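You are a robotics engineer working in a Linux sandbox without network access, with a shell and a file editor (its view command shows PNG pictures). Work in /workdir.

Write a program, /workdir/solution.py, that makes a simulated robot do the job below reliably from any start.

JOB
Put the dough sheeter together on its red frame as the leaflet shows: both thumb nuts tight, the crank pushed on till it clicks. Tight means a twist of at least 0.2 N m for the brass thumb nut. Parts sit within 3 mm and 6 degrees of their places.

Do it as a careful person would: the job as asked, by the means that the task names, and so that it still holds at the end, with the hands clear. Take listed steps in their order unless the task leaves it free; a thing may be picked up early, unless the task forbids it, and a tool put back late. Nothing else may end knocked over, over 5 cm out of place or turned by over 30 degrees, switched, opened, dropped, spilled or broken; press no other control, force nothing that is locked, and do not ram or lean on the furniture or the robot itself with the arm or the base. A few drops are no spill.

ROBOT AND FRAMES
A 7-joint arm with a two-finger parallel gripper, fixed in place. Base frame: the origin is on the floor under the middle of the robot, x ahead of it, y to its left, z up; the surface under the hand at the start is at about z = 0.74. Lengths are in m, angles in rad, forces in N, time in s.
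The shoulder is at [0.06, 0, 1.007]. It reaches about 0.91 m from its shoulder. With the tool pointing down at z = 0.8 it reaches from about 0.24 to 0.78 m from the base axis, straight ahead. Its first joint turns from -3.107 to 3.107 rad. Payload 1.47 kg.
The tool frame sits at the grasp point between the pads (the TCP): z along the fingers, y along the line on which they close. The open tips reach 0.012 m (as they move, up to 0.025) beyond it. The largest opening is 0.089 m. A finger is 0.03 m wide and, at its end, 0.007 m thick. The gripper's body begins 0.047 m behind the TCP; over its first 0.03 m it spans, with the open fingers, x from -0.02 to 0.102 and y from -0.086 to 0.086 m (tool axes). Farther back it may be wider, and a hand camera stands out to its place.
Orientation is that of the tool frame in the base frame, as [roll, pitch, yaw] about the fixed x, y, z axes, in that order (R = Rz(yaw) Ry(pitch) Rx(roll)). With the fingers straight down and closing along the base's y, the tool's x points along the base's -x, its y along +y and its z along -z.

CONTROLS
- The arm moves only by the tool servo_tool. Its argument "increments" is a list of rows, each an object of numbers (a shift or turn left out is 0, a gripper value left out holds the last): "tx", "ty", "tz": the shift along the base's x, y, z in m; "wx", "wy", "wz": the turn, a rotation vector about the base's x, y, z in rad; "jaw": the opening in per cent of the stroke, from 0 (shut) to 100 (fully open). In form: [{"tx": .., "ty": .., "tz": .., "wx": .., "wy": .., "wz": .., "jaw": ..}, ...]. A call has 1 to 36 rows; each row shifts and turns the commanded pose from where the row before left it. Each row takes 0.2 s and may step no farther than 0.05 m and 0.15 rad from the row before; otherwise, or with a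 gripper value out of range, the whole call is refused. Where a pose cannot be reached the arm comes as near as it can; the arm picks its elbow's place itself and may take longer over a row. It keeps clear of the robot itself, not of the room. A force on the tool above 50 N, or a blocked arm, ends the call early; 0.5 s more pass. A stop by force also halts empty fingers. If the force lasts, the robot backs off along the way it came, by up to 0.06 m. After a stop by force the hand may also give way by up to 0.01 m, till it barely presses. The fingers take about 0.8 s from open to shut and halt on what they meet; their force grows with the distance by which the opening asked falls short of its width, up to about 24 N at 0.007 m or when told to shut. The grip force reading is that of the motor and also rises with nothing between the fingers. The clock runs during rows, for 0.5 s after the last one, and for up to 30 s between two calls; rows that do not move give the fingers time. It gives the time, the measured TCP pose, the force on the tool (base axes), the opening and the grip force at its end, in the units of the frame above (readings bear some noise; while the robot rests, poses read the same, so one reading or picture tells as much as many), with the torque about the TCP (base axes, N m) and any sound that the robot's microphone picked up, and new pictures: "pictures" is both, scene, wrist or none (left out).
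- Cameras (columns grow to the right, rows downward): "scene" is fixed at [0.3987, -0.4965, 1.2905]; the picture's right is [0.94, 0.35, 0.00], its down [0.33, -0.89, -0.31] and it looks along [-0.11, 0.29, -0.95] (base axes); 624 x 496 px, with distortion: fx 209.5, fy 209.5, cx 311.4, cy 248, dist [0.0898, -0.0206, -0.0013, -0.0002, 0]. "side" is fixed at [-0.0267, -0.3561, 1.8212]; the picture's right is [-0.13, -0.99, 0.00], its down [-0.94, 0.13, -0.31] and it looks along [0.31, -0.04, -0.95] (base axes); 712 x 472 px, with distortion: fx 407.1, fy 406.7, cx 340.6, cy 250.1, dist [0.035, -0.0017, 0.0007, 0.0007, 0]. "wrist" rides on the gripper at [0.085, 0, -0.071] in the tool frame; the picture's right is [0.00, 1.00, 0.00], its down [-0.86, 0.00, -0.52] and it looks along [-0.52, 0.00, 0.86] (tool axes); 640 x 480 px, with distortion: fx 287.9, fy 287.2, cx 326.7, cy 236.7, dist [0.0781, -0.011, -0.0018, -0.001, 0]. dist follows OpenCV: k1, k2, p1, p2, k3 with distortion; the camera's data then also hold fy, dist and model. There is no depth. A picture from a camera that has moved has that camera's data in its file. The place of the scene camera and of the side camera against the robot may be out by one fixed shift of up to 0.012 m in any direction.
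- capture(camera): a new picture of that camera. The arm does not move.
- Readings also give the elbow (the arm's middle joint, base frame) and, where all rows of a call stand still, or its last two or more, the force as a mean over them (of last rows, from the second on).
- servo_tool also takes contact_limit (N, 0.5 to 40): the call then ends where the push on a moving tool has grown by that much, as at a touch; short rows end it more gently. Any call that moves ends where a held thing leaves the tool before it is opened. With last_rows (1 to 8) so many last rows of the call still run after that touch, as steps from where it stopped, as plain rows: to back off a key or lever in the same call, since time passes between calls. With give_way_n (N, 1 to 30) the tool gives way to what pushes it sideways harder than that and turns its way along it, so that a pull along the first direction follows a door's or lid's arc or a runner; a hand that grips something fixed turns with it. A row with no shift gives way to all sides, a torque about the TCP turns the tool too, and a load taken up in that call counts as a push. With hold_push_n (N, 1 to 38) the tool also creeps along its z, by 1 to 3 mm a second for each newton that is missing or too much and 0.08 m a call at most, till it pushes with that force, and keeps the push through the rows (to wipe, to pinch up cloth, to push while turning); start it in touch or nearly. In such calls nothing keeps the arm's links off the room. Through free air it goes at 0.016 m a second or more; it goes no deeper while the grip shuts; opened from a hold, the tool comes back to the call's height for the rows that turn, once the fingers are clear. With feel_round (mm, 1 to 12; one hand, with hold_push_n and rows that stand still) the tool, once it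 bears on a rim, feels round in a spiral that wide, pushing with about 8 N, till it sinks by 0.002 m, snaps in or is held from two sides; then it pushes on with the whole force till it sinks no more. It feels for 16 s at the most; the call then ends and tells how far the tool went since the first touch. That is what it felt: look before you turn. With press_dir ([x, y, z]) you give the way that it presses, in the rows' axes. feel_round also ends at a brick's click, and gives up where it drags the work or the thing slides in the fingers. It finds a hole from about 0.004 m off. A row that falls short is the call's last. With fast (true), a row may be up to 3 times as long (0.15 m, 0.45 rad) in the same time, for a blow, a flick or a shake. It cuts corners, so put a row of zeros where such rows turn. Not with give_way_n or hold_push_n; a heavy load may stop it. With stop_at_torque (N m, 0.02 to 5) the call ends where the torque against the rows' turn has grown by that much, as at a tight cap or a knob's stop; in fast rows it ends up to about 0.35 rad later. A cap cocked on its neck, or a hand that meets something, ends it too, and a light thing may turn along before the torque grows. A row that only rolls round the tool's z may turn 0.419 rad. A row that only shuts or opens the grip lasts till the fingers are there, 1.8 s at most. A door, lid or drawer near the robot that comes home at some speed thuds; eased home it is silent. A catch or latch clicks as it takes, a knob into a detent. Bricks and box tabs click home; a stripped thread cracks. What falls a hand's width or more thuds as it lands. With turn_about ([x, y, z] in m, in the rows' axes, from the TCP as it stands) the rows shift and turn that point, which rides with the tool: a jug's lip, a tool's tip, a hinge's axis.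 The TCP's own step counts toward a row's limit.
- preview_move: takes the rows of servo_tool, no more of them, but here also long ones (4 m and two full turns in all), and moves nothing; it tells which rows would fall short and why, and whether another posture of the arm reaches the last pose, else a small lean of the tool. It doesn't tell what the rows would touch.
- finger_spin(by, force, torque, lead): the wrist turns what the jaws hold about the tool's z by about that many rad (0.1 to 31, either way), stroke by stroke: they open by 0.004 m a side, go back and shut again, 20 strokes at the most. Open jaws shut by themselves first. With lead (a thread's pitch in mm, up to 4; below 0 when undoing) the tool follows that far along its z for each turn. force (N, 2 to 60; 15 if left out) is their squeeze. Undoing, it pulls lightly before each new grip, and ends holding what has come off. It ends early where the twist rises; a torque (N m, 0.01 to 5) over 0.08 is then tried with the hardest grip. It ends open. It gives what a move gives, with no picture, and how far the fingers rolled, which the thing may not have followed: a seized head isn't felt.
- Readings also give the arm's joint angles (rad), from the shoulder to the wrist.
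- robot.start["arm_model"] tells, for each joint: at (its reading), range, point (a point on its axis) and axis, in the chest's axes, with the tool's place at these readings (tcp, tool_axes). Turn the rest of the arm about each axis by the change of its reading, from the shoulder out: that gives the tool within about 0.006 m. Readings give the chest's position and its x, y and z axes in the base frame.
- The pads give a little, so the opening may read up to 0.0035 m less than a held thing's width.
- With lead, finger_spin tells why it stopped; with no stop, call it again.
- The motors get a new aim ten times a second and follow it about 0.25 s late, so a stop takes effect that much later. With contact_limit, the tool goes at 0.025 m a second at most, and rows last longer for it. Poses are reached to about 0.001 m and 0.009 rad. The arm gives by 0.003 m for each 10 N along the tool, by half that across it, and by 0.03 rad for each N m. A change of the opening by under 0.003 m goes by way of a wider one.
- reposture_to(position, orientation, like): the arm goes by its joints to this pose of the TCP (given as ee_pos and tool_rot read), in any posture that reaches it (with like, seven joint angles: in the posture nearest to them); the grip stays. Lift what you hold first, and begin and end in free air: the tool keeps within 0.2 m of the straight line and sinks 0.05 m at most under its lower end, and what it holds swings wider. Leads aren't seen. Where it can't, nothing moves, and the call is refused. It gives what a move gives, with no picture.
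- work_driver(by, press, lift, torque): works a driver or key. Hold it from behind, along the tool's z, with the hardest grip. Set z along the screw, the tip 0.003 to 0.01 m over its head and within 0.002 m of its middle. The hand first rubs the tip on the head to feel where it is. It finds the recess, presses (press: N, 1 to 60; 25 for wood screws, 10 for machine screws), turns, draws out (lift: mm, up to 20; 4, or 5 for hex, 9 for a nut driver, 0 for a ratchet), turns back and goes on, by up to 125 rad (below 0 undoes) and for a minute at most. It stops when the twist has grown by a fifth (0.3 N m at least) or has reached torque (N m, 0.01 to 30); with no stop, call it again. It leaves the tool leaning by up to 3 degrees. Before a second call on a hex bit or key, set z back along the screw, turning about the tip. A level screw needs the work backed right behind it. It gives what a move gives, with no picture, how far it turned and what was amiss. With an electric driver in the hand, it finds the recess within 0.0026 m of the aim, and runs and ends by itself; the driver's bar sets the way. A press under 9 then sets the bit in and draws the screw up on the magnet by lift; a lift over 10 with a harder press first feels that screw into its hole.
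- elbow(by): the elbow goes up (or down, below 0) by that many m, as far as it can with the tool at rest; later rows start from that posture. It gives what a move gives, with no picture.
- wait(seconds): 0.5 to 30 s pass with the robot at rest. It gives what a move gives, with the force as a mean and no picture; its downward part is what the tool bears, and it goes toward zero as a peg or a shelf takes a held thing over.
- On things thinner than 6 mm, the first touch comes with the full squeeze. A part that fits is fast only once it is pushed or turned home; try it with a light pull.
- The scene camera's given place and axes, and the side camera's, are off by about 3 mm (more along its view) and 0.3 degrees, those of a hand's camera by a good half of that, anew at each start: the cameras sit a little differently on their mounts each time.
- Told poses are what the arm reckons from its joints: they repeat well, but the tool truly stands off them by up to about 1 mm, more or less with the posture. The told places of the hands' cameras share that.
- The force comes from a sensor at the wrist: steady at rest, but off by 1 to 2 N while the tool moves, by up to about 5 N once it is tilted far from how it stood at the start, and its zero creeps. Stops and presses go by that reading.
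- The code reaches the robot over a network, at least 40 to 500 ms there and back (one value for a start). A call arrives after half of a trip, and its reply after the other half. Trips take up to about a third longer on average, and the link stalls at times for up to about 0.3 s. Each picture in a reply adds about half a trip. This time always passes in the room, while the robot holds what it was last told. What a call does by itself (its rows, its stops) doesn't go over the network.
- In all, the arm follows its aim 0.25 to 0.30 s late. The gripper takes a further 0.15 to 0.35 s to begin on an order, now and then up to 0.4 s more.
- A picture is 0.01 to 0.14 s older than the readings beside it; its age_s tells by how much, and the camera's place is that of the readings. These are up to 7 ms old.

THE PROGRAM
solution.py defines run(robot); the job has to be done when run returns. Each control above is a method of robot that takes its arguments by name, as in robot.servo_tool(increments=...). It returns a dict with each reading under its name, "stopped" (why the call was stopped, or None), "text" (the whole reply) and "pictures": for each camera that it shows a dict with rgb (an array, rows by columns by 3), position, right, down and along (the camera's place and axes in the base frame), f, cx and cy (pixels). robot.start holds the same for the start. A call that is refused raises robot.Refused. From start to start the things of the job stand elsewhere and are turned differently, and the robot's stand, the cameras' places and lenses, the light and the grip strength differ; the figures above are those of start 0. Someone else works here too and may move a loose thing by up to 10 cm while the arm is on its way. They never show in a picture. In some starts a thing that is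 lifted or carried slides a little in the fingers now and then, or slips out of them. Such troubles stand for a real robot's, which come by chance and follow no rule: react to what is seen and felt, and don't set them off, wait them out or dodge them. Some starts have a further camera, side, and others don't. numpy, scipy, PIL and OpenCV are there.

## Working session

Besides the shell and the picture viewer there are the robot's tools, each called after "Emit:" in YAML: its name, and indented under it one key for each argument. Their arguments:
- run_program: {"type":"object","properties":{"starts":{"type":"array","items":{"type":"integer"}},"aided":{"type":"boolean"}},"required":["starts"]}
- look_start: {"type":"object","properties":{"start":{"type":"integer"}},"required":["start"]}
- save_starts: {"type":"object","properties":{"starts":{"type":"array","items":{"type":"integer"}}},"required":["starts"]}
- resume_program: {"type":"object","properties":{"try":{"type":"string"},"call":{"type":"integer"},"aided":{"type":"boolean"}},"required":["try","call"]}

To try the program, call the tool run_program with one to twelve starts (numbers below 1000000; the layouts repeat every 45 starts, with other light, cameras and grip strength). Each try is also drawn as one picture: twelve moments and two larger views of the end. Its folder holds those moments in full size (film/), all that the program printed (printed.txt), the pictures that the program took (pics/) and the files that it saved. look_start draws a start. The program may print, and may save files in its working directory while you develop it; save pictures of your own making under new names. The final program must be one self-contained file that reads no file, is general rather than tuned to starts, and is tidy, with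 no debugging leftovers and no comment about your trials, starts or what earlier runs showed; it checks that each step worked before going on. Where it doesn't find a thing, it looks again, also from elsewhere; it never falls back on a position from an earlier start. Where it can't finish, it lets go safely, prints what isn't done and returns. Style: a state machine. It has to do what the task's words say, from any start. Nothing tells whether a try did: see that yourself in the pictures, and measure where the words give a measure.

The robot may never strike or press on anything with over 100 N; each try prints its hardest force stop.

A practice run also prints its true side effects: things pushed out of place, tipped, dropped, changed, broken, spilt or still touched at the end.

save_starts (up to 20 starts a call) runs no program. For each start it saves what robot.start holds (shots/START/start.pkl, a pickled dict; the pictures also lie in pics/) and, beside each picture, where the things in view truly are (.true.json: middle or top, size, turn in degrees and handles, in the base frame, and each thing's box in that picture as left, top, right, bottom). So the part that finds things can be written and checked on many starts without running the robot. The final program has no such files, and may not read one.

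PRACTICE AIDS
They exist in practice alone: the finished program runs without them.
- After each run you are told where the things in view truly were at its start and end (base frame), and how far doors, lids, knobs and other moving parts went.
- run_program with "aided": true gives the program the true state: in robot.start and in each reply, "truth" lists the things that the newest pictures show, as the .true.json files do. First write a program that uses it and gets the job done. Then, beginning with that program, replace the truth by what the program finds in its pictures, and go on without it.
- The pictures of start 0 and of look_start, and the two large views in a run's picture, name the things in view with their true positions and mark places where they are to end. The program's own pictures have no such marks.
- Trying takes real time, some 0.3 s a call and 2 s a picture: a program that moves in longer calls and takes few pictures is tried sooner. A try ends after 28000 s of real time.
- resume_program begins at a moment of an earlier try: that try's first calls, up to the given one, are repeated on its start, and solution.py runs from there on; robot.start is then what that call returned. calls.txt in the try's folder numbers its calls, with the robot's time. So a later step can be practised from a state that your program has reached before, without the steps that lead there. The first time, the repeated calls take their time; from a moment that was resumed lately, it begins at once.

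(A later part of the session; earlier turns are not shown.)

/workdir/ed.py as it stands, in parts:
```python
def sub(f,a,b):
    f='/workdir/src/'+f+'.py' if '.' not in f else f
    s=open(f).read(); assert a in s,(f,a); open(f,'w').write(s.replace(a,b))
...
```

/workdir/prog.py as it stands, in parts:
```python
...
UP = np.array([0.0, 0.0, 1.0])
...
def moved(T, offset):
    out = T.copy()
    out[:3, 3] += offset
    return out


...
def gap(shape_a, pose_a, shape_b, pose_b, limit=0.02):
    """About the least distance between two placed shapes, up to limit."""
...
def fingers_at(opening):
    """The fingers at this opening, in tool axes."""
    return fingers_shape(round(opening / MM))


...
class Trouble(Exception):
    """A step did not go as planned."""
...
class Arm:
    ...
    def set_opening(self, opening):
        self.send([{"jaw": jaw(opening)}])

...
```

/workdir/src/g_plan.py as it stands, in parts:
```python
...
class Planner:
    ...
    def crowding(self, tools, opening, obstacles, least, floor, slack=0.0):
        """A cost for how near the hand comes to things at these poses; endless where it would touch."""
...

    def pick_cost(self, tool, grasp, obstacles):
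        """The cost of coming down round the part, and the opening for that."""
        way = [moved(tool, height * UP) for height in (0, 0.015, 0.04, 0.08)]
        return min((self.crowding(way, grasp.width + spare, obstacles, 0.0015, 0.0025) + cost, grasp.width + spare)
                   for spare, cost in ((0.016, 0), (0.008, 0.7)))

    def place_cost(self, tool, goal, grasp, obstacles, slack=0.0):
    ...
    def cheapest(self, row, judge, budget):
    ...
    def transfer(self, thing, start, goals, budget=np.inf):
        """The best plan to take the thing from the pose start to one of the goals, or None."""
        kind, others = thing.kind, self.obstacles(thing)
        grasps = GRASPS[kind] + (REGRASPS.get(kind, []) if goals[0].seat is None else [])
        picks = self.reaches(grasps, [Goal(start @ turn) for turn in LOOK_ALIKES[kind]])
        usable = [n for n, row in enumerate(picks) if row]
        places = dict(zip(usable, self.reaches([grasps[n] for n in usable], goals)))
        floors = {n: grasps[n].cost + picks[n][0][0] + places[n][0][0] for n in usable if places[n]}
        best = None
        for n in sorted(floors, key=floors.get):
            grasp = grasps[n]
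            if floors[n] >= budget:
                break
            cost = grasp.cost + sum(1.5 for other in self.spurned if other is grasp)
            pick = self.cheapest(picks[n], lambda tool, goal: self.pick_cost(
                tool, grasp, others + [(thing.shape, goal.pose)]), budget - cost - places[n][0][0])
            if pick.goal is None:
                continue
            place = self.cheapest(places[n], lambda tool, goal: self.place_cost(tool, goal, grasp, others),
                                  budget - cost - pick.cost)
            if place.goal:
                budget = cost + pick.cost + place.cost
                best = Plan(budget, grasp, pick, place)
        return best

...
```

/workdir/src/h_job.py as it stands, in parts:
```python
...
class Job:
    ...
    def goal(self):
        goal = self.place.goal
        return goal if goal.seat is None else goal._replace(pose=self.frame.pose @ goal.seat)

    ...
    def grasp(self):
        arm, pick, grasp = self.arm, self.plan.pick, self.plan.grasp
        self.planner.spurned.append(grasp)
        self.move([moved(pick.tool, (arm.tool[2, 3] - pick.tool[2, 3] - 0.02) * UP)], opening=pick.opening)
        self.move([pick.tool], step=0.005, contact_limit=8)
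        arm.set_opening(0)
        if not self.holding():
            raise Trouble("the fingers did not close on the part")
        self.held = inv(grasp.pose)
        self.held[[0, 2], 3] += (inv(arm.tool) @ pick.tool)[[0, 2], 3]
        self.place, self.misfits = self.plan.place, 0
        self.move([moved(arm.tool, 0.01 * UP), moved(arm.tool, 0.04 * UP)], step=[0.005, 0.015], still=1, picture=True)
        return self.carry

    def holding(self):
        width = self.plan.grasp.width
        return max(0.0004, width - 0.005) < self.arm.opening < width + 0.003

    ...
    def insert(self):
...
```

View /workdir/tmp/a.png

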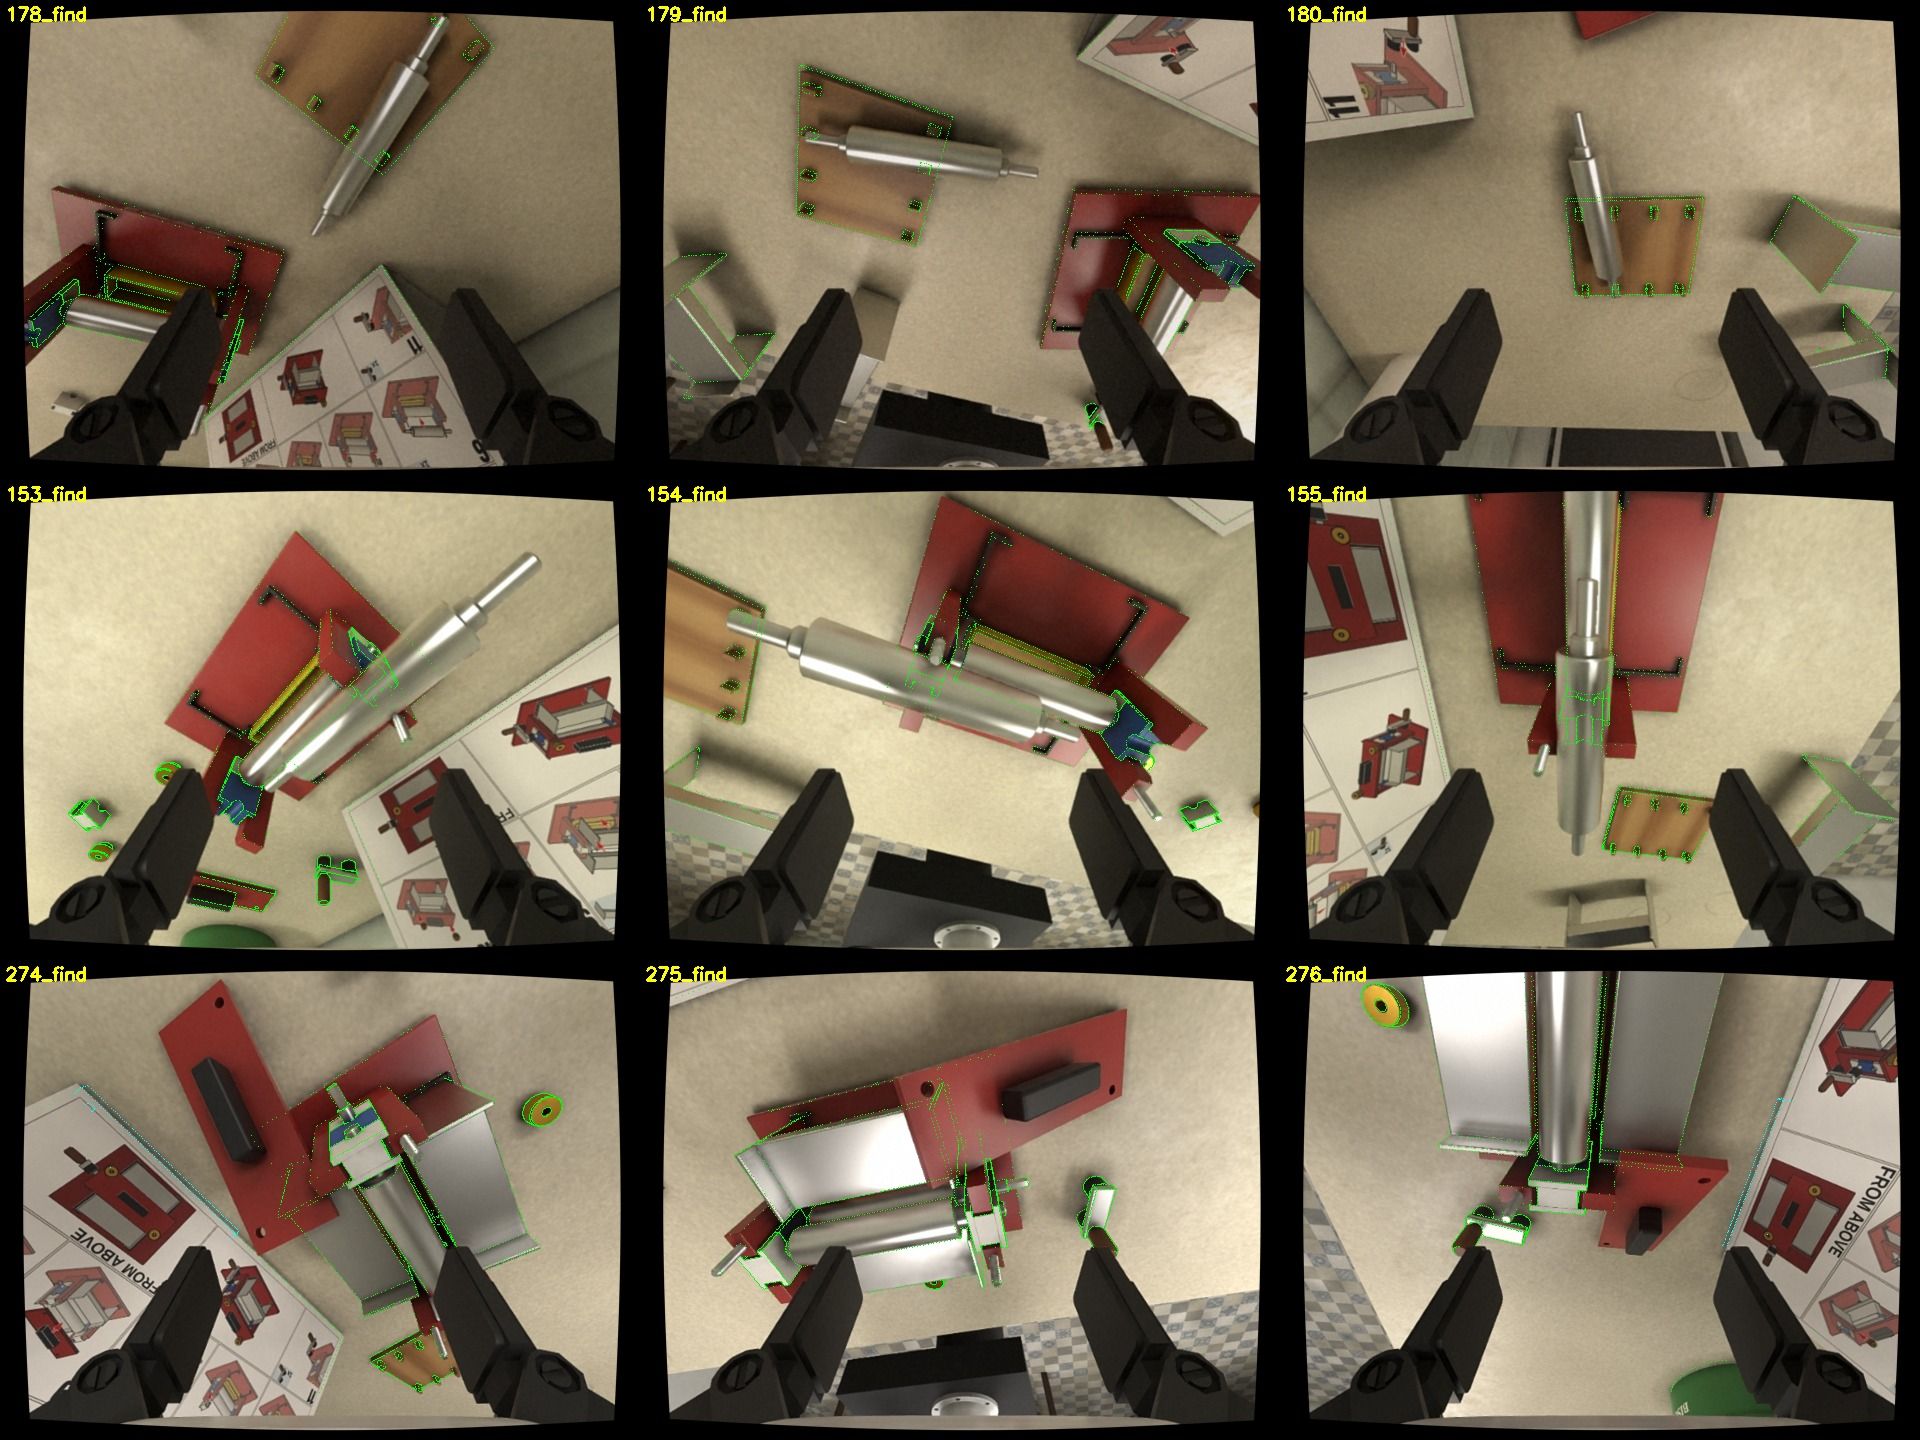

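```bash
cd /workdir; cp -r src src_bak_038; cat src/d_vision.py; cat src/b_shape.py
```

```text
# ---------------------------------------------------------------- pictures

Outline = collections.namedtuple("Outline", "index pixels normals weights share")
Support = collections.namedtuple("Support", "rating share amount")

EDGE_BY_CHANCE = 30
MAP_CORNER, MAP_CELL, MAP_SIZE = np.array([-0.5, -1.05]), 0.003, (540, 700)


@functools.cache
def undistortion(lens, size):
    fx, fy, cx, cy = lens[:4]
    K = np.array([[fx, 0, cx], [0, fy, cy], [0, 0, 1]])
    return cv2.initUndistortRectifyMap(K, np.array(lens[4:]), None, K, size, cv2.CV_32F)


def blur(image, sigma):
    return cv2.GaussianBlur(image, (0, 0), sigma)


def disc(radius):
    return cv2.getStructuringElement(cv2.MORPH_ELLIPSE, (2 * radius + 1, 2 * radius + 1))


def ramp(values, low, high):
    return np.clip((values - low) / (high - low), 0, 1)


class View:
    """A picture of the hand camera, freed of distortion, with the camera's pose."""

    def __init__(self, picture, camera_error, tool, opening):
        lens = (picture["f"], picture["fy"], picture["cx"], picture["cy"], *np.ravel(picture["dist"]).tolist())
        self.height, self.width = picture["rgb"].shape[:2]
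        columns, rows = undistortion(lens, (self.width, self.height))
        self.focal, self.centre = np.array(lens[:2]), np.array(lens[2:4])
        self.image = blur(cv2.remap(picture["rgb"].astype(np.float32), columns, rows, cv2.INTER_CUBIC), 0.5)
        inside = (columns > 1) & (columns < self.width - 2) & (rows > 1) & (rows < 0.92 * self.height)
        self.usable = cv2.erode(inside.astype(np.uint8), disc(3), borderValue=0) > 0
        self.told = pose(picture["position"])
        self.told[:3, :3] = Rotation.from_matrix(
            np.array([picture["right"], picture["down"], picture["along"]]).T).as_matrix()
        self.pose = self.told @ camera_error
        self.tool, self.hand = tool, fingers_at(opening)
        self.tints, self.widened = {}, {}

    @property
    def eye(self):
        return self.pose[:3, 3]

    def pixels(self, points):
        local = apply(inv(self.pose), points)
        return local[..., :2] / np.maximum(local[..., 2:], 0.005) * self.focal + self.centre

    def cells(self, points, offsets):
        """The column and row of each point under each offset, held to the picture's border."""
        x, y, z = (apply(inv(self.pose), points).T.astype(np.float32)[:, None, :]
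                   + (offsets @ self.pose[:3, :3]).T.astype(np.float32)[:, :, None])
        z = np.maximum(z, 0.005)
        return [np.clip(c / z * np.float32(self.focal[k]) + np.float32(self.centre[k] + 0.5), 0, size - 1).astype(int)
                for k, (c, size) in enumerate(((x, self.width), (y, self.height)))]

    def on_level(self, pixels, z):
        """Where the rays through these pixels meet the height z."""
        flat = (np.atleast_2d(pixels) - self.centre) / self.focal
        rays = np.c_[flat, np.ones(len(flat))] @ self.pose[:3, :3].T
        return self.eye + rays * (z - self.eye[2]) / np.minimum(rays[:, 2:], -0.05)

    def at(self, image, pixels):
        """The image's values at these pixels, and 0 outside it."""
        u, v = np.round(pixels).astype(int).T
        inside = (u >= 0) & (u < self.width) & (v >= 0) & (v < self.height)
        return image[v * inside, u * inside] * inside

    def covers(self, point, radius):
        """Whether a good part of a ball round the point shows."""
        ring = point + 0.6 * radius * np.array([[0, 0, 0], [1, 0, 0], [-1, 0, 0], [0, 1, 0], [0, -1, 0]])
        return self.at(self.clear, self.pixels(ring)).sum() >= 2

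    def silhouette(self, shape, T, grow=0):
        mask = np.zeros((self.height, self.width), np.uint8)
        for solid in shape.solids:
            points = apply(T, solid)
            if apply(inv(self.pose), points)[:, 2].min() > 0.005:
                cv2.fillConvexPoly(mask, cv2.convexHull(self.pixels(points).round().astype(np.int32)), 1)
        return cv2.dilate(mask, disc(grow)) > 0

    def clear(self):
        """The pixels that the hand does not cover."""
        return self.usable & ~self.silhouette(self.hand, self.tool, 4)

    def slopes(self):
        smooth = blur(self.image, 0.5)
        return [cv2.Sobel(smooth, cv2.CV_32F, dx, 1 - dx, scale=1 / 8) for dx in (1, 0)]

    def steepness(self):
        return np.sqrt(sum(slope ** 2 for slope in self.slopes()).sum(axis=2))

    def edge_maps(self):
        """For each of twelve directions, how well each pixel passes for an edge across it, in per cent."""
        gx, gy = self.slopes()
        xx, xy, yy = ((a * b).sum(axis=2) for a, b in ((gx, gx), (gx, gy), (gy, gy)))
        maps = []
        for angle in np.arange(12) * np.pi / 12:
            c, s = np.float32(np.cos(angle)), np.float32(np.sin(angle))
            square = np.maximum(c * c * xx + 2 * c * s * xy + s * s * yy, 0)
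            across, along = np.sqrt(square), np.sqrt(np.maximum(xx + yy - square, 0))
            line = cv2.line(np.zeros((3, 3), np.uint8), (round(1 - c), round(1 - s)), (round(1 + c), round(1 + s)), 1)
            crest = across / (cv2.dilate(across, line) + 1e-3)
            straight = ramp(across / (across + along + 1e-3), 0.55, 0.75)
            maps.append((100 * ramp(across, 2.5, 9) * straight * ramp(crest, 0.45, 0.9) + 0.5).astype(np.uint8))
        return np.array(maps)

    def evidence(self, grow):
        """The edge maps, widened: above 0 for an edge, below 0 for none, 0 where nothing shows."""
        if grow not in self.widened:
            kernel = np.ones((grow + 1, grow + 1), np.uint8)
            maps = np.array([cv2.dilate(m, kernel) for m in self.edge_maps], np.int8)
            self.widened = dict(list(self.widened.items())[-1:]) | {grow: (maps - EDGE_BY_CHANCE) * self.clear}
        return self.widened[grow]

    def chroma(self):
        logs = np.log(np.maximum(blur(self.image, 0.8), 0) + 4)
        return logs[..., [0, 2]] - logs[..., [1]]

    def dark(self):
        brightness = self.image.max(axis=2)
        return cv2.dilate((brightness < 0.3 * np.median(brightness)).astype(np.float32), disc(2))

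    def tint(self, name, table_chroma):
        """How well each pixel goes with a colour, judged against that of the table."""
        if name not in self.tints:
            red, blue = np.moveaxis(self.chroma - table_chroma, 2, 0)
            if name == "red":
                fit_ = ramp(red, 0.45, 0.6) * ramp(blue, -0.25, -0.15)
            elif name == "blue":
                fit_ = ramp(blue - red, 0.4, 0.6) * ramp(blue, 0.2, 0.3)
            elif name == "yellow":
                fit_ = ramp(-blue, 0.4, 0.55)
            elif name == "brown":
                fit_ = ramp(red, 0.12, 0.2) * ramp(-blue, 0.05, 0.12) * ramp(blue, -0.6, -0.45)
            elif name == "green":
                fit_ = ramp(-red, 0.25, 0.4) * ramp(-blue, -0.25, -0.15)
            elif name == "bare":
                fit_ = (blur(np.hypot(red, blue), 1.5) < 0.06) & (blur(self.steepness, 1.5) < 5.5)
            else:
                busy = cv2.morphologyEx((self.steepness > 9).astype(np.float32), cv2.MORPH_CLOSE, disc(3))
                fit_ = np.maximum(busy, ramp(blur(np.hypot(red, blue), 1.0), 0.05, 0.1))
            self.tints[name] = (fit_ * self.clear).astype(np.float16)
        return self.tints[name].astype(np.float32)

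    def from_above(self, image, z):
        """The image laid on the height z, in the cells of the table's map."""
        seen = inv(self.pose) @ shift(*MAP_CORNER, z)
        K = np.array([[self.focal[0], 0, self.centre[0]], [0, self.focal[1], self.centre[1]], [0, 0, 1]])
        H = K @ np.c_[seen[:3, :2] * MAP_CELL, seen[:3, 3]]
        flat = cv2.warpPerspective(image.astype(np.float32), H, MAP_SIZE, flags=cv2.WARP_INVERSE_MAP | 1)
        return flat * (np.add.outer(H[2, 1] * np.arange(MAP_SIZE[1]), H[2, 0] * np.arange(MAP_SIZE[0])) > -H[2, 2])

    def outline(self, shape, T, blockers=(), most=900):
        """The shape's edge points that show in the picture."""
        index = shape.edges_seen(apply(inv(T), self.eye), most)
        points = apply(T, shape.points[index])
        pixels = self.pixels(points)
        keep = self.at(self.usable, pixels) & ((points - self.eye) @ self.pose[:3, 2] > 0.03)
        for other, place, margin in [(self.hand, self.tool, 0.0015)] + [(s, P, -2e-4) for s, P in blockers]:
            if keep.any():
                keep[keep] = ~other.hides(apply(inv(place), points[keep]), apply(inv(place), self.eye), margin)
        share = keep.sum() / max(len(keep), 1)
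        index, points, pixels = index[keep], points[keep], pixels[keep]
        along = self.pixels(points + shape.lengths[index, None] * shape.tangents[index] @ T[:3, :3].T) - pixels
        lengths = np.linalg.norm(along, axis=1) + 1e-9
        return Outline(index, pixels, along[:, ::-1] * [1, -1] / lengths[:, None], np.minimum(lengths / 4, 1), share)

    def nearest_edges(self, pixels, normals, reach):
        """How far along each normal the picture's nearest edge lies, and how strong it is."""
        steps = np.arange(-reach - 1.5, reach + 1.51, 0.5)
        line = pixels[:, None] + normals[:, None] * steps[None, :, None]
        profile = 0
        for aside in (-1.5, 0, 1.5):
            spots = (line + aside * (normals[:, ::-1] * [-1, 1])[:, None]).astype(np.float32)
            profile = profile + cv2.remap(self.image, spots[..., 0], spots[..., 1], cv2.INTER_CUBIC) / 3
        slope, steps = np.linalg.norm(profile[:, 2:] - profile[:, :-2], axis=2), steps[2:-2]
        before, here, after = slope[:, :-2], slope[:, 1:-1], slope[:, 2:]
        merit = (here >= np.maximum(before, after)) * np.minimum(here, 25) * np.exp(-(steps / reach) ** 2)
        pick = np.arange(len(pixels)), merit.argmax(axis=1)
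        a, b, c = before[pick], here[pick], after[pick]
        offsets = steps[pick[1]] + np.clip(0.25 * (a - c) / np.minimum(a - 2 * b + c, -1e-6), -0.5, 0.5)
        return offsets, b * (merit[pick] > 0)

    def equations(self, shape, T, blockers, reach):
        """The normal equations for a small (shift, turn) of T in its own axes."""
        index, pixels, normals, weights, _ = self.outline(shape, T, blockers)
        if len(index) == 0:
            return np.zeros((6, 6)), np.zeros(6)
        offsets, strengths = self.nearest_edges(pixels, normals, reach)
        weights = weights * ramp(strengths, 3, 13) / (1 + (offsets / (0.35 * reach)) ** 2)
        seen = inv(self.pose) @ T
        local = apply(seen, shape.points[index])
        flat = normals * self.focal / local[:, 2:]
        pull = np.c_[flat, -np.sum(flat * local[:, :2], axis=1) / local[:, 2]] @ seen[:3, :3]
        J = np.c_[pull, np.cross(shape.points[index], pull)]
        return J.T @ (J * weights[:, None]), J.T @ (weights * offsets)

    def support(self, shape, T, blockers=()):
        """How far above chance the picture bears out the edges that show, their share of all, and their amount."""
        _, pixels, normals, weights, share = self.outline(shape, T, blockers)
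        if len(pixels) < 8:
            return Support(0.0, 0.0, 0.0)
        offsets, _ = self.nearest_edges(pixels, normals, 2)
        u, v = np.round(pixels + normals * np.clip(offsets, -0.8, 0.8)[:, None]).astype(int).T
        found = np.average(self.edge_maps[direction_bins(normals), v, u], weights=weights)
        return Support((float(found) - EDGE_BY_CHANCE) / 100, share, weights.sum())


def direction_bins(normals):
    return np.round(np.arctan2(normals[:, 1], normals[:, 0]) * 12 / np.pi).astype(int) % 12


def spread(shifts, turns, axes=np.eye(4)):
    """Prior weights for a pose that is unsure by these shifts and turns; axes is that pose in their frame."""
    carry = adjoint(axes)
    return carry.T @ np.diag(np.r_[np.broadcast_to(shifts, 3), np.broadcast_to(turns, 3)] ** -2.0) @ carry


def level_freedom(T):
    """Prior weights for a thing that can only slide and turn on a level surface."""
    return spread((0.01, 0.01, 1e-4), (1e-3, 1e-3, 0.3), moved(T, -T[:3, 3]))


def fit(shape, start, views, prior, blockers=(), reaches=(3, 2, 2, 1.5, 1.5)):
    """The pose near start at which the shape's edges lie on those in the pictures."""
    T = start
    for reach in reaches:
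        H, g = prior.copy(), -prior @ twist_of(inv(start) @ T)
        for view in views:
            dH, dg = view.equations(shape, T, blockers, reach)
            H, g = H + dH, g + dg
        step = np.linalg.solve(H, g)
        T = T @ pose(step[:3], step[3:])
    return T


def backing(shape, T, views, blockers=()):
    """The support of several pictures taken together."""
    rating, share, amount = np.array([view.support(shape, T, blockers) for view in views]).T
    return Support(rating @ amount / max(amount.sum(), 1e-6), share.max(), amount.sum())


def calibrate(shape, start, views):
    """Fits the camera's offset on its mount together with one thing's pose; gives both."""
    views = [view for view in views if view.covers(apply(start, shape.middle), shape.radius)]
    starts = [start @ rot_z(yaw) for yaw in np.linspace(-0.016, 0.016, 5)]
    seen = [fit(shape, scan(shape, starts, [view], grid_of(0.009, 0.001), 0.001)[0][1], [view],
                spread(0.004, (0.004, 0.004, 0.05))) for view in views]
    T, error = start, np.eye(4)
    prior = np.zeros((12, 12))
    prior[:6, :6], prior[6:, 6:] = level_freedom(start), spread((0.002, 0.002, 0.005), 0.004)
    for reach in (2, 3, 3, 2, 2, 1.5, 1.5):
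        H, g = prior.copy(), -prior @ np.r_[twist_of(inv(start) @ T), twist_of(error)]
        for view, place in zip(views, seen):
            view.pose = view.told @ error
            dH, dg = view.equations(shape, place, (), reach)
            dg = dg + dH @ twist_of(inv(T) @ place)
            carry = -adjoint(inv(T) @ view.pose)
            slack = dH @ carry @ np.linalg.inv(carry.T @ dH @ carry + spread(0.0004, 0.001)) @ carry.T
            both = np.c_[np.eye(6), carry]
            H, g = H + both.T @ (dH - slack @ dH) @ both, g + both.T @ (dg - slack @ dg)
        step = np.linalg.solve(H, g)
        T, error = T @ pose(step[:3], step[3:6]), error @ pose(step[6:9], step[9:])
        seen = [T] * len(views)
    return T, error


def grid_of(span, step, axes=((1, 0, 0), (0, 1, 0))):
    """Offsets that fill a disc in the plane of two axes."""
    line = np.arange(-round(span / step), round(span / step) + 1) * step
    return np.array([(a, b) for a in line for b in line if np.hypot(a, b) <= span + step / 2]) @ np.array(axes)


def scan(shape, starts, views, grid, step, tints=None, blockers=()):
    """Tries each start under each offset of the grid; gives each one's best (score, pose), best first."""
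    found = []
    for T in starts:
        edges, colour, shown = np.zeros((3, len(grid)))
        for n, view in enumerate(views):
            index = shape.edges_seen(apply(inv(T), view.eye), 220)
            if blockers:
                index = view.outline(shape, T, blockers, 400)[0]
            if len(index) < 8:
                continue
            points = apply(T, shape.points[index])
            along = view.pixels(points + 1e-4 * shape.tangents[index] @ T[:3, :3].T) - view.pixels(points)
            distance = np.median(np.linalg.norm(points - view.eye, axis=1))
            maps = view.evidence(int(np.clip(round(step * view.focal[0] / distance), 1, 12)))
            u, v = view.cells(points, grid)
            edges += maps[direction_bins(along[:, ::-1] * [1, -1]), v, u].mean(axis=1) / 100
            shown += view.clear[v, u].mean(axis=1)
            if tints:
                u, v = view.cells(apply(T, shape.inner[:30]), grid)
                colour += ((tints[n][v, u] - 0.5) * view.clear[v, u]).mean(axis=1)
        scores = (edges + 0.4 * colour) / (shown + 0.3)
        found.append((scores.max(), moved(T, grid[scores.argmax()])))
    return sorted(found, key=first, reverse=True)


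# ---------------------------------------------------------------- solid models

def box(xs, ys, zs):
    return np.array(list(itertools.product(xs, ys, zs)), float)


def prism(outline, axis, ends):
    return np.array([np.insert(np.array(p, float), axis, e) for p in outline for e in ends])


def rod(axis, middle, profile, sides=28):
    """A turned solid; profile lists (place along the axis, radius)."""
    angles = np.arange(sides) * 2 * np.pi / sides
    ring = np.c_[np.cos(angles), np.sin(angles)]
    return np.vstack([np.insert(middle + r * ring, axis, at, axis=1) for at, r in profile])


def mirrored(solids, *signs):
    return list(solids) + [s * np.array(signs) for s in solids]


class Shape:
    """A union of convex solids (corners in mm), with points along its edges."""

    def __init__(self, solids, spacing=2.0):
        self.solids = [np.asarray(s, float) * MM for s in solids]
        self.corners = np.vstack(self.solids)
        planes, edges, offset = [], [], 0
        for solid in self.solids:
            hull = ConvexHull(solid)
            planes.append(np.unique(hull.equations.round(6), axis=0))
            for face, others in enumerate(hull.neighbors):
                for k, other in enumerate(others):
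                    a, b = hull.equations[face, :3], hull.equations[other, :3]
                    if other > face and a @ b < 0.99999:
                        i, j = np.delete(hull.simplices[face], k)
                        count = max(1, round(np.linalg.norm(solid[i] - solid[j]) / MM / spacing))
                        edges += [np.r_[offset + i, offset + j, (n + 0.5) / count, a, b, 0.5 / count]
                                  for n in range(count)]
            offset += len(solid)
        self.planes = np.vstack(planes)
        self.firsts = np.cumsum([0] + [len(p) for p in planes[:-1]])
        edges = np.array(edges)
        start, end = self.corners[edges[:, 0].astype(int)], self.corners[edges[:, 1].astype(int)]
        points = start + (end - start) * edges[:, 2:3]
        tangents = (end - start) / np.linalg.norm(end - start, axis=1, keepdims=True)
        a, b = edges[:, 3:6], edges[:, 6:9]
        angles = (np.arange(24) + 0.5) * np.pi / 12
        filled = np.mean([self.depth(points + 2e-4 * (np.cos(t) * a + np.sin(t) * np.cross(tangents, a))) > -1e-6
                          for t in angles], axis=0)
        smooth = np.sum(a * b, axis=1) > 0.8
        keep = np.where(smooth, filled < 0.55, (np.abs(filled - 0.5) > 0.09) & (filled < 0.9))
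        keep = np.random.default_rng(0).permutation(np.flatnonzero(keep))
        self.lengths = (2 * np.linalg.norm(end - start, axis=1) * edges[:, 9])[keep]
        self.points, self.tangents, self.smooth = points[keep], tangents[keep], smooth[keep]
        self.side_a, self.side_b = a[keep], b[keep]
        self.low, self.high = self.corners.min(0), self.corners.max(0)
        self.middle = (self.low + self.high) / 2
        self.radius = np.linalg.norm(self.corners - self.middle, axis=1).max()

    def depth(self, points):
        """How deep each point lies in the shape; below 0 outside."""
        heights = self.planes[:, :3] @ points.T + self.planes[:, 3:]
        return -np.maximum.reduceat(heights, self.firsts).min(axis=0)

    def hides(self, points, eye, margin=-1e-4):
        """Which points the shape, grown by margin, hides from the eye."""
        heights = self.planes[:, :3] @ points.T + self.planes[:, 3:] - margin
        rates = self.planes[:, :3] @ (eye - points).T
        rates[np.abs(rates) < 1e-12] = 1e-12
        cuts = -heights / rates
        enter = np.maximum.reduceat(np.where(rates < 0, cuts, 0.0), self.firsts)
        leave = np.minimum.reduceat(np.where(rates > 0, cuts, 1.0), self.firsts)
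        return (np.maximum(enter, 0) < np.minimum(leave, 1)).any(axis=0)

    def edges_seen(self, eye, most=900):
        """The indices of edge points that show from the eye."""
        rays = eye - self.points
        a, b = np.sum(rays * self.side_a, axis=1) > 0, np.sum(rays * self.side_b, axis=1) > 0
        index = np.flatnonzero(np.where(self.smooth, a != b, a | b))[:most]
        return index[~self.hides(self.points[index], eye)]

    def inner(self):
        """Points spread through the shape's volume."""
        points = np.random.default_rng(0).uniform(self.low, self.high, (3000, 3))
        return points[self.depth(points) > 0][:60]

    def probes(self):
        """A thinned set of surface points, for clearance tests."""
        points = np.vstack([self.corners, self.points])
        return points[np.unique(np.round(points / 0.004), axis=0, return_index=True)[1]]


def gap(shape_a, pose_a, shape_b, pose_b, limit=0.02):
    """About the least distance between two placed shapes, up to limit."""
    between = inv(pose_b) @ pose_a
    if np.linalg.norm(apply(between, shape_a.middle) - shape_b.middle) > shape_a.radius + shape_b.radius + limit:
        return limit
    least = limit
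    for mover, other, T in ((shape_a, shape_b, between), (shape_b, shape_a, inv(between))):
        points = apply(T, mover.probes)
        near = np.all((points > other.low - limit) & (points < other.high + limit), axis=1)
        if near.any():
            least = min(least, -other.depth(points[near]).max())
    return least


def lowest(shape, T):
    return apply(T, shape.corners)[:, 2].min()
```

```bash
cd /workdir; cat > /tmp/e1.py <<'EOF'
import sys; sys.path.insert(0,'/workdir')
from ed import *
g='src/g_plan.py'
sub(g,'''    def pick_cost(self, tool, grasp, obstacles):
        """The cost of coming down round the part, and the opening for that."""
        way = [moved(tool, height * UP) for height in (0, 0.015, 0.04, 0.08)]
        return min((self.crowding(way, grasp.width + spare, obstacles, 0.0015, 0.0025) + cost, grasp.width + spare)
                   for spare, cost in ((0.016, 0), (0.008, 0.7)))
''','''    def pick_cost(self, tool, grasp, part, others):
        """The cost of coming down round the part and closing on it alone, and the opening for that."""
        if any(gap(fingers_at(grasp.width), tool, other, place, 0.001) < 0.001 for other, place in others):
            return np.inf, None
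        way = [moved(tool, height * UP) for height in (0, 0.015, 0.04, 0.08)]
        return min((self.crowding(way, grasp.width + spare, others + [part], 0.0015, 0.0025) + cost, grasp.width + spare)
                   for spare, cost in ((0.016, 0), (0.008, 0.7)))
''')
sub(g,'''            pick = self.cheapest(picks[n], lambda tool, goal: self.pick_cost(
                tool, grasp, others + [(thing.shape, goal.pose)]), budget - cost - places[n][0][0])
''','''            pick = self.cheapest(picks[n], lambda tool, goal: self.pick_cost(tool, grasp, (kind.shape, goal.pose), others),
                                 budget - cost - places[n][0][0])
''')
h='src/h_job.py'
sub(h,'''        if not self.holding():
            raise Trouble("the fingers did not close on the part")
''','''        if not self.holding():
            arm.set_opening(pick.opening)
            raise Trouble("the fingers did not close on the part")
''')
EOF
cat ed.py; python3 /tmp/e1.py; python3 build.py dv/log.py; grep -n "holding()" src/h_job.py; ls runs | tr '\n' ' '; for f in runs/0{29,30,31,32,33,34,35,36,37}*/log.txt; do echo $f $(grep -c "== find" $f); done | awk '$2>0' | tr '\n' ';'; python3 lg.py 038_start45 95-125 | grep -E "w29|w30" | cut -c1-150 | head -5
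```

```text
def sub(f,a,b):
    f='/workdir/src/'+f+'.py' if '.' not in f else f
    s=open(f).read(); assert a in s,(f,a); open(f,'w').write(s.replace(a,b))
def cut(f,a,b,new):
    f='/workdir/src/'+f+'.py' if '.' not in f else f
    s=open(f).read(); i=s.index(a); j=s.index(b,i) if b else len(s); open(f,'w').write(s[:i]+new+s[j:])
405:        if not self.holding():
423:        if not self.holding():
453:        if not self.holding() or self.height() > (0.008 if self.misfits <= 2 else 0.028):
479:        if not self.holding():
555:        if not self.holding():
652:            if self.holding():
002_start1 003_start1 004_start0 005_start0 006_start0 007_start0 007_start1 007_start10 007_start11 007_start12 007_start13 007_start2 007_start3 007_start6 007_start7 007_start8 007_start9 008_start1 008_start2 009_start1 009_start2 010_start2 011_start2 012_start2 013_start0 013_start2 014_start0 014_start2 015_start2 016_start2 017_start2 018_start2 019_start0 019_start1 019_start3 019_start4 020_start0 020_start1 020_start3 020_start4 021_start4 022_start7 023_start1 023_start10 023_start4 023_start6 023_start7 023_start8 024_start7 025_start7 026_start7 027_start7 028_start7 029_start7 030_start0 031_start0 032_start0 033_start10 033_start4 033_start6 033_start7 033_start8 033_start9 034_start10 034_start11 034_start2 034_start4 034_start5 034_start7 035_start10 035_start11 035_start12 035_start13 035_start14 035_start4 036_start12 036_start15 036_start16 036_start17 036_start18 036_start19 037_start17 038_start45 038_start46 038_start48 038_start51 038_start53 038_start62 runs/033_start4/log.txt 1;runs/033_start6/log.txt 2;runs/033_start7/log.txt 8;runs/033_start8/log.txt 1;runs/034_start10/log.txt 6;runs/034_start11/log.txt 5;runs/034_start2/log.txt 2;runs/034_start4/log.txt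 6;runs/034_start5/log.txt 1;runs/035_start12/log.txt 1;runs/035_start4/log.txt 1;runs/036_start12/log.txt 1;runs/036_start15/log.txt 4;runs/036_start16/log.txt 1;runs/036_start17/log.txt 1;runs/036_start18/log.txt 1; #95 t320.4 servo12 [455. -387.4 942.4] F [-0.1 -0.5 -3.9] M [0.05 0.02 0. ] w29.6  PIC 
 #96 t326.6 servo24 {cl: 8} [455.2 -386.8 831.8] F [0.1 -0.1 -3.4] M [-0.02 0.04 0.01] w29.6  PIC 
 #97 t328.7 servo2 {cl: 8} [455.4 -388. 832.1] F [0.2 -0.2 -4. ] M [0.01 0.06 0.02] w29.6  
 #98 t332.7 servo15 {cl: 6, give_way_n: 3.0} [455.6 -386.2 818.3] F [0.4 -0.3 -2.1] M [0.02 0.01 0.02] w29.6  stopped in row 15: TOUCH
 #99 t334.2 servo3 {give_way_n: 2} [455.6 -386.1 818.3] F [0.1 -0.1 -2.8] M [0.02 0.02 0.02] w29.6  
```

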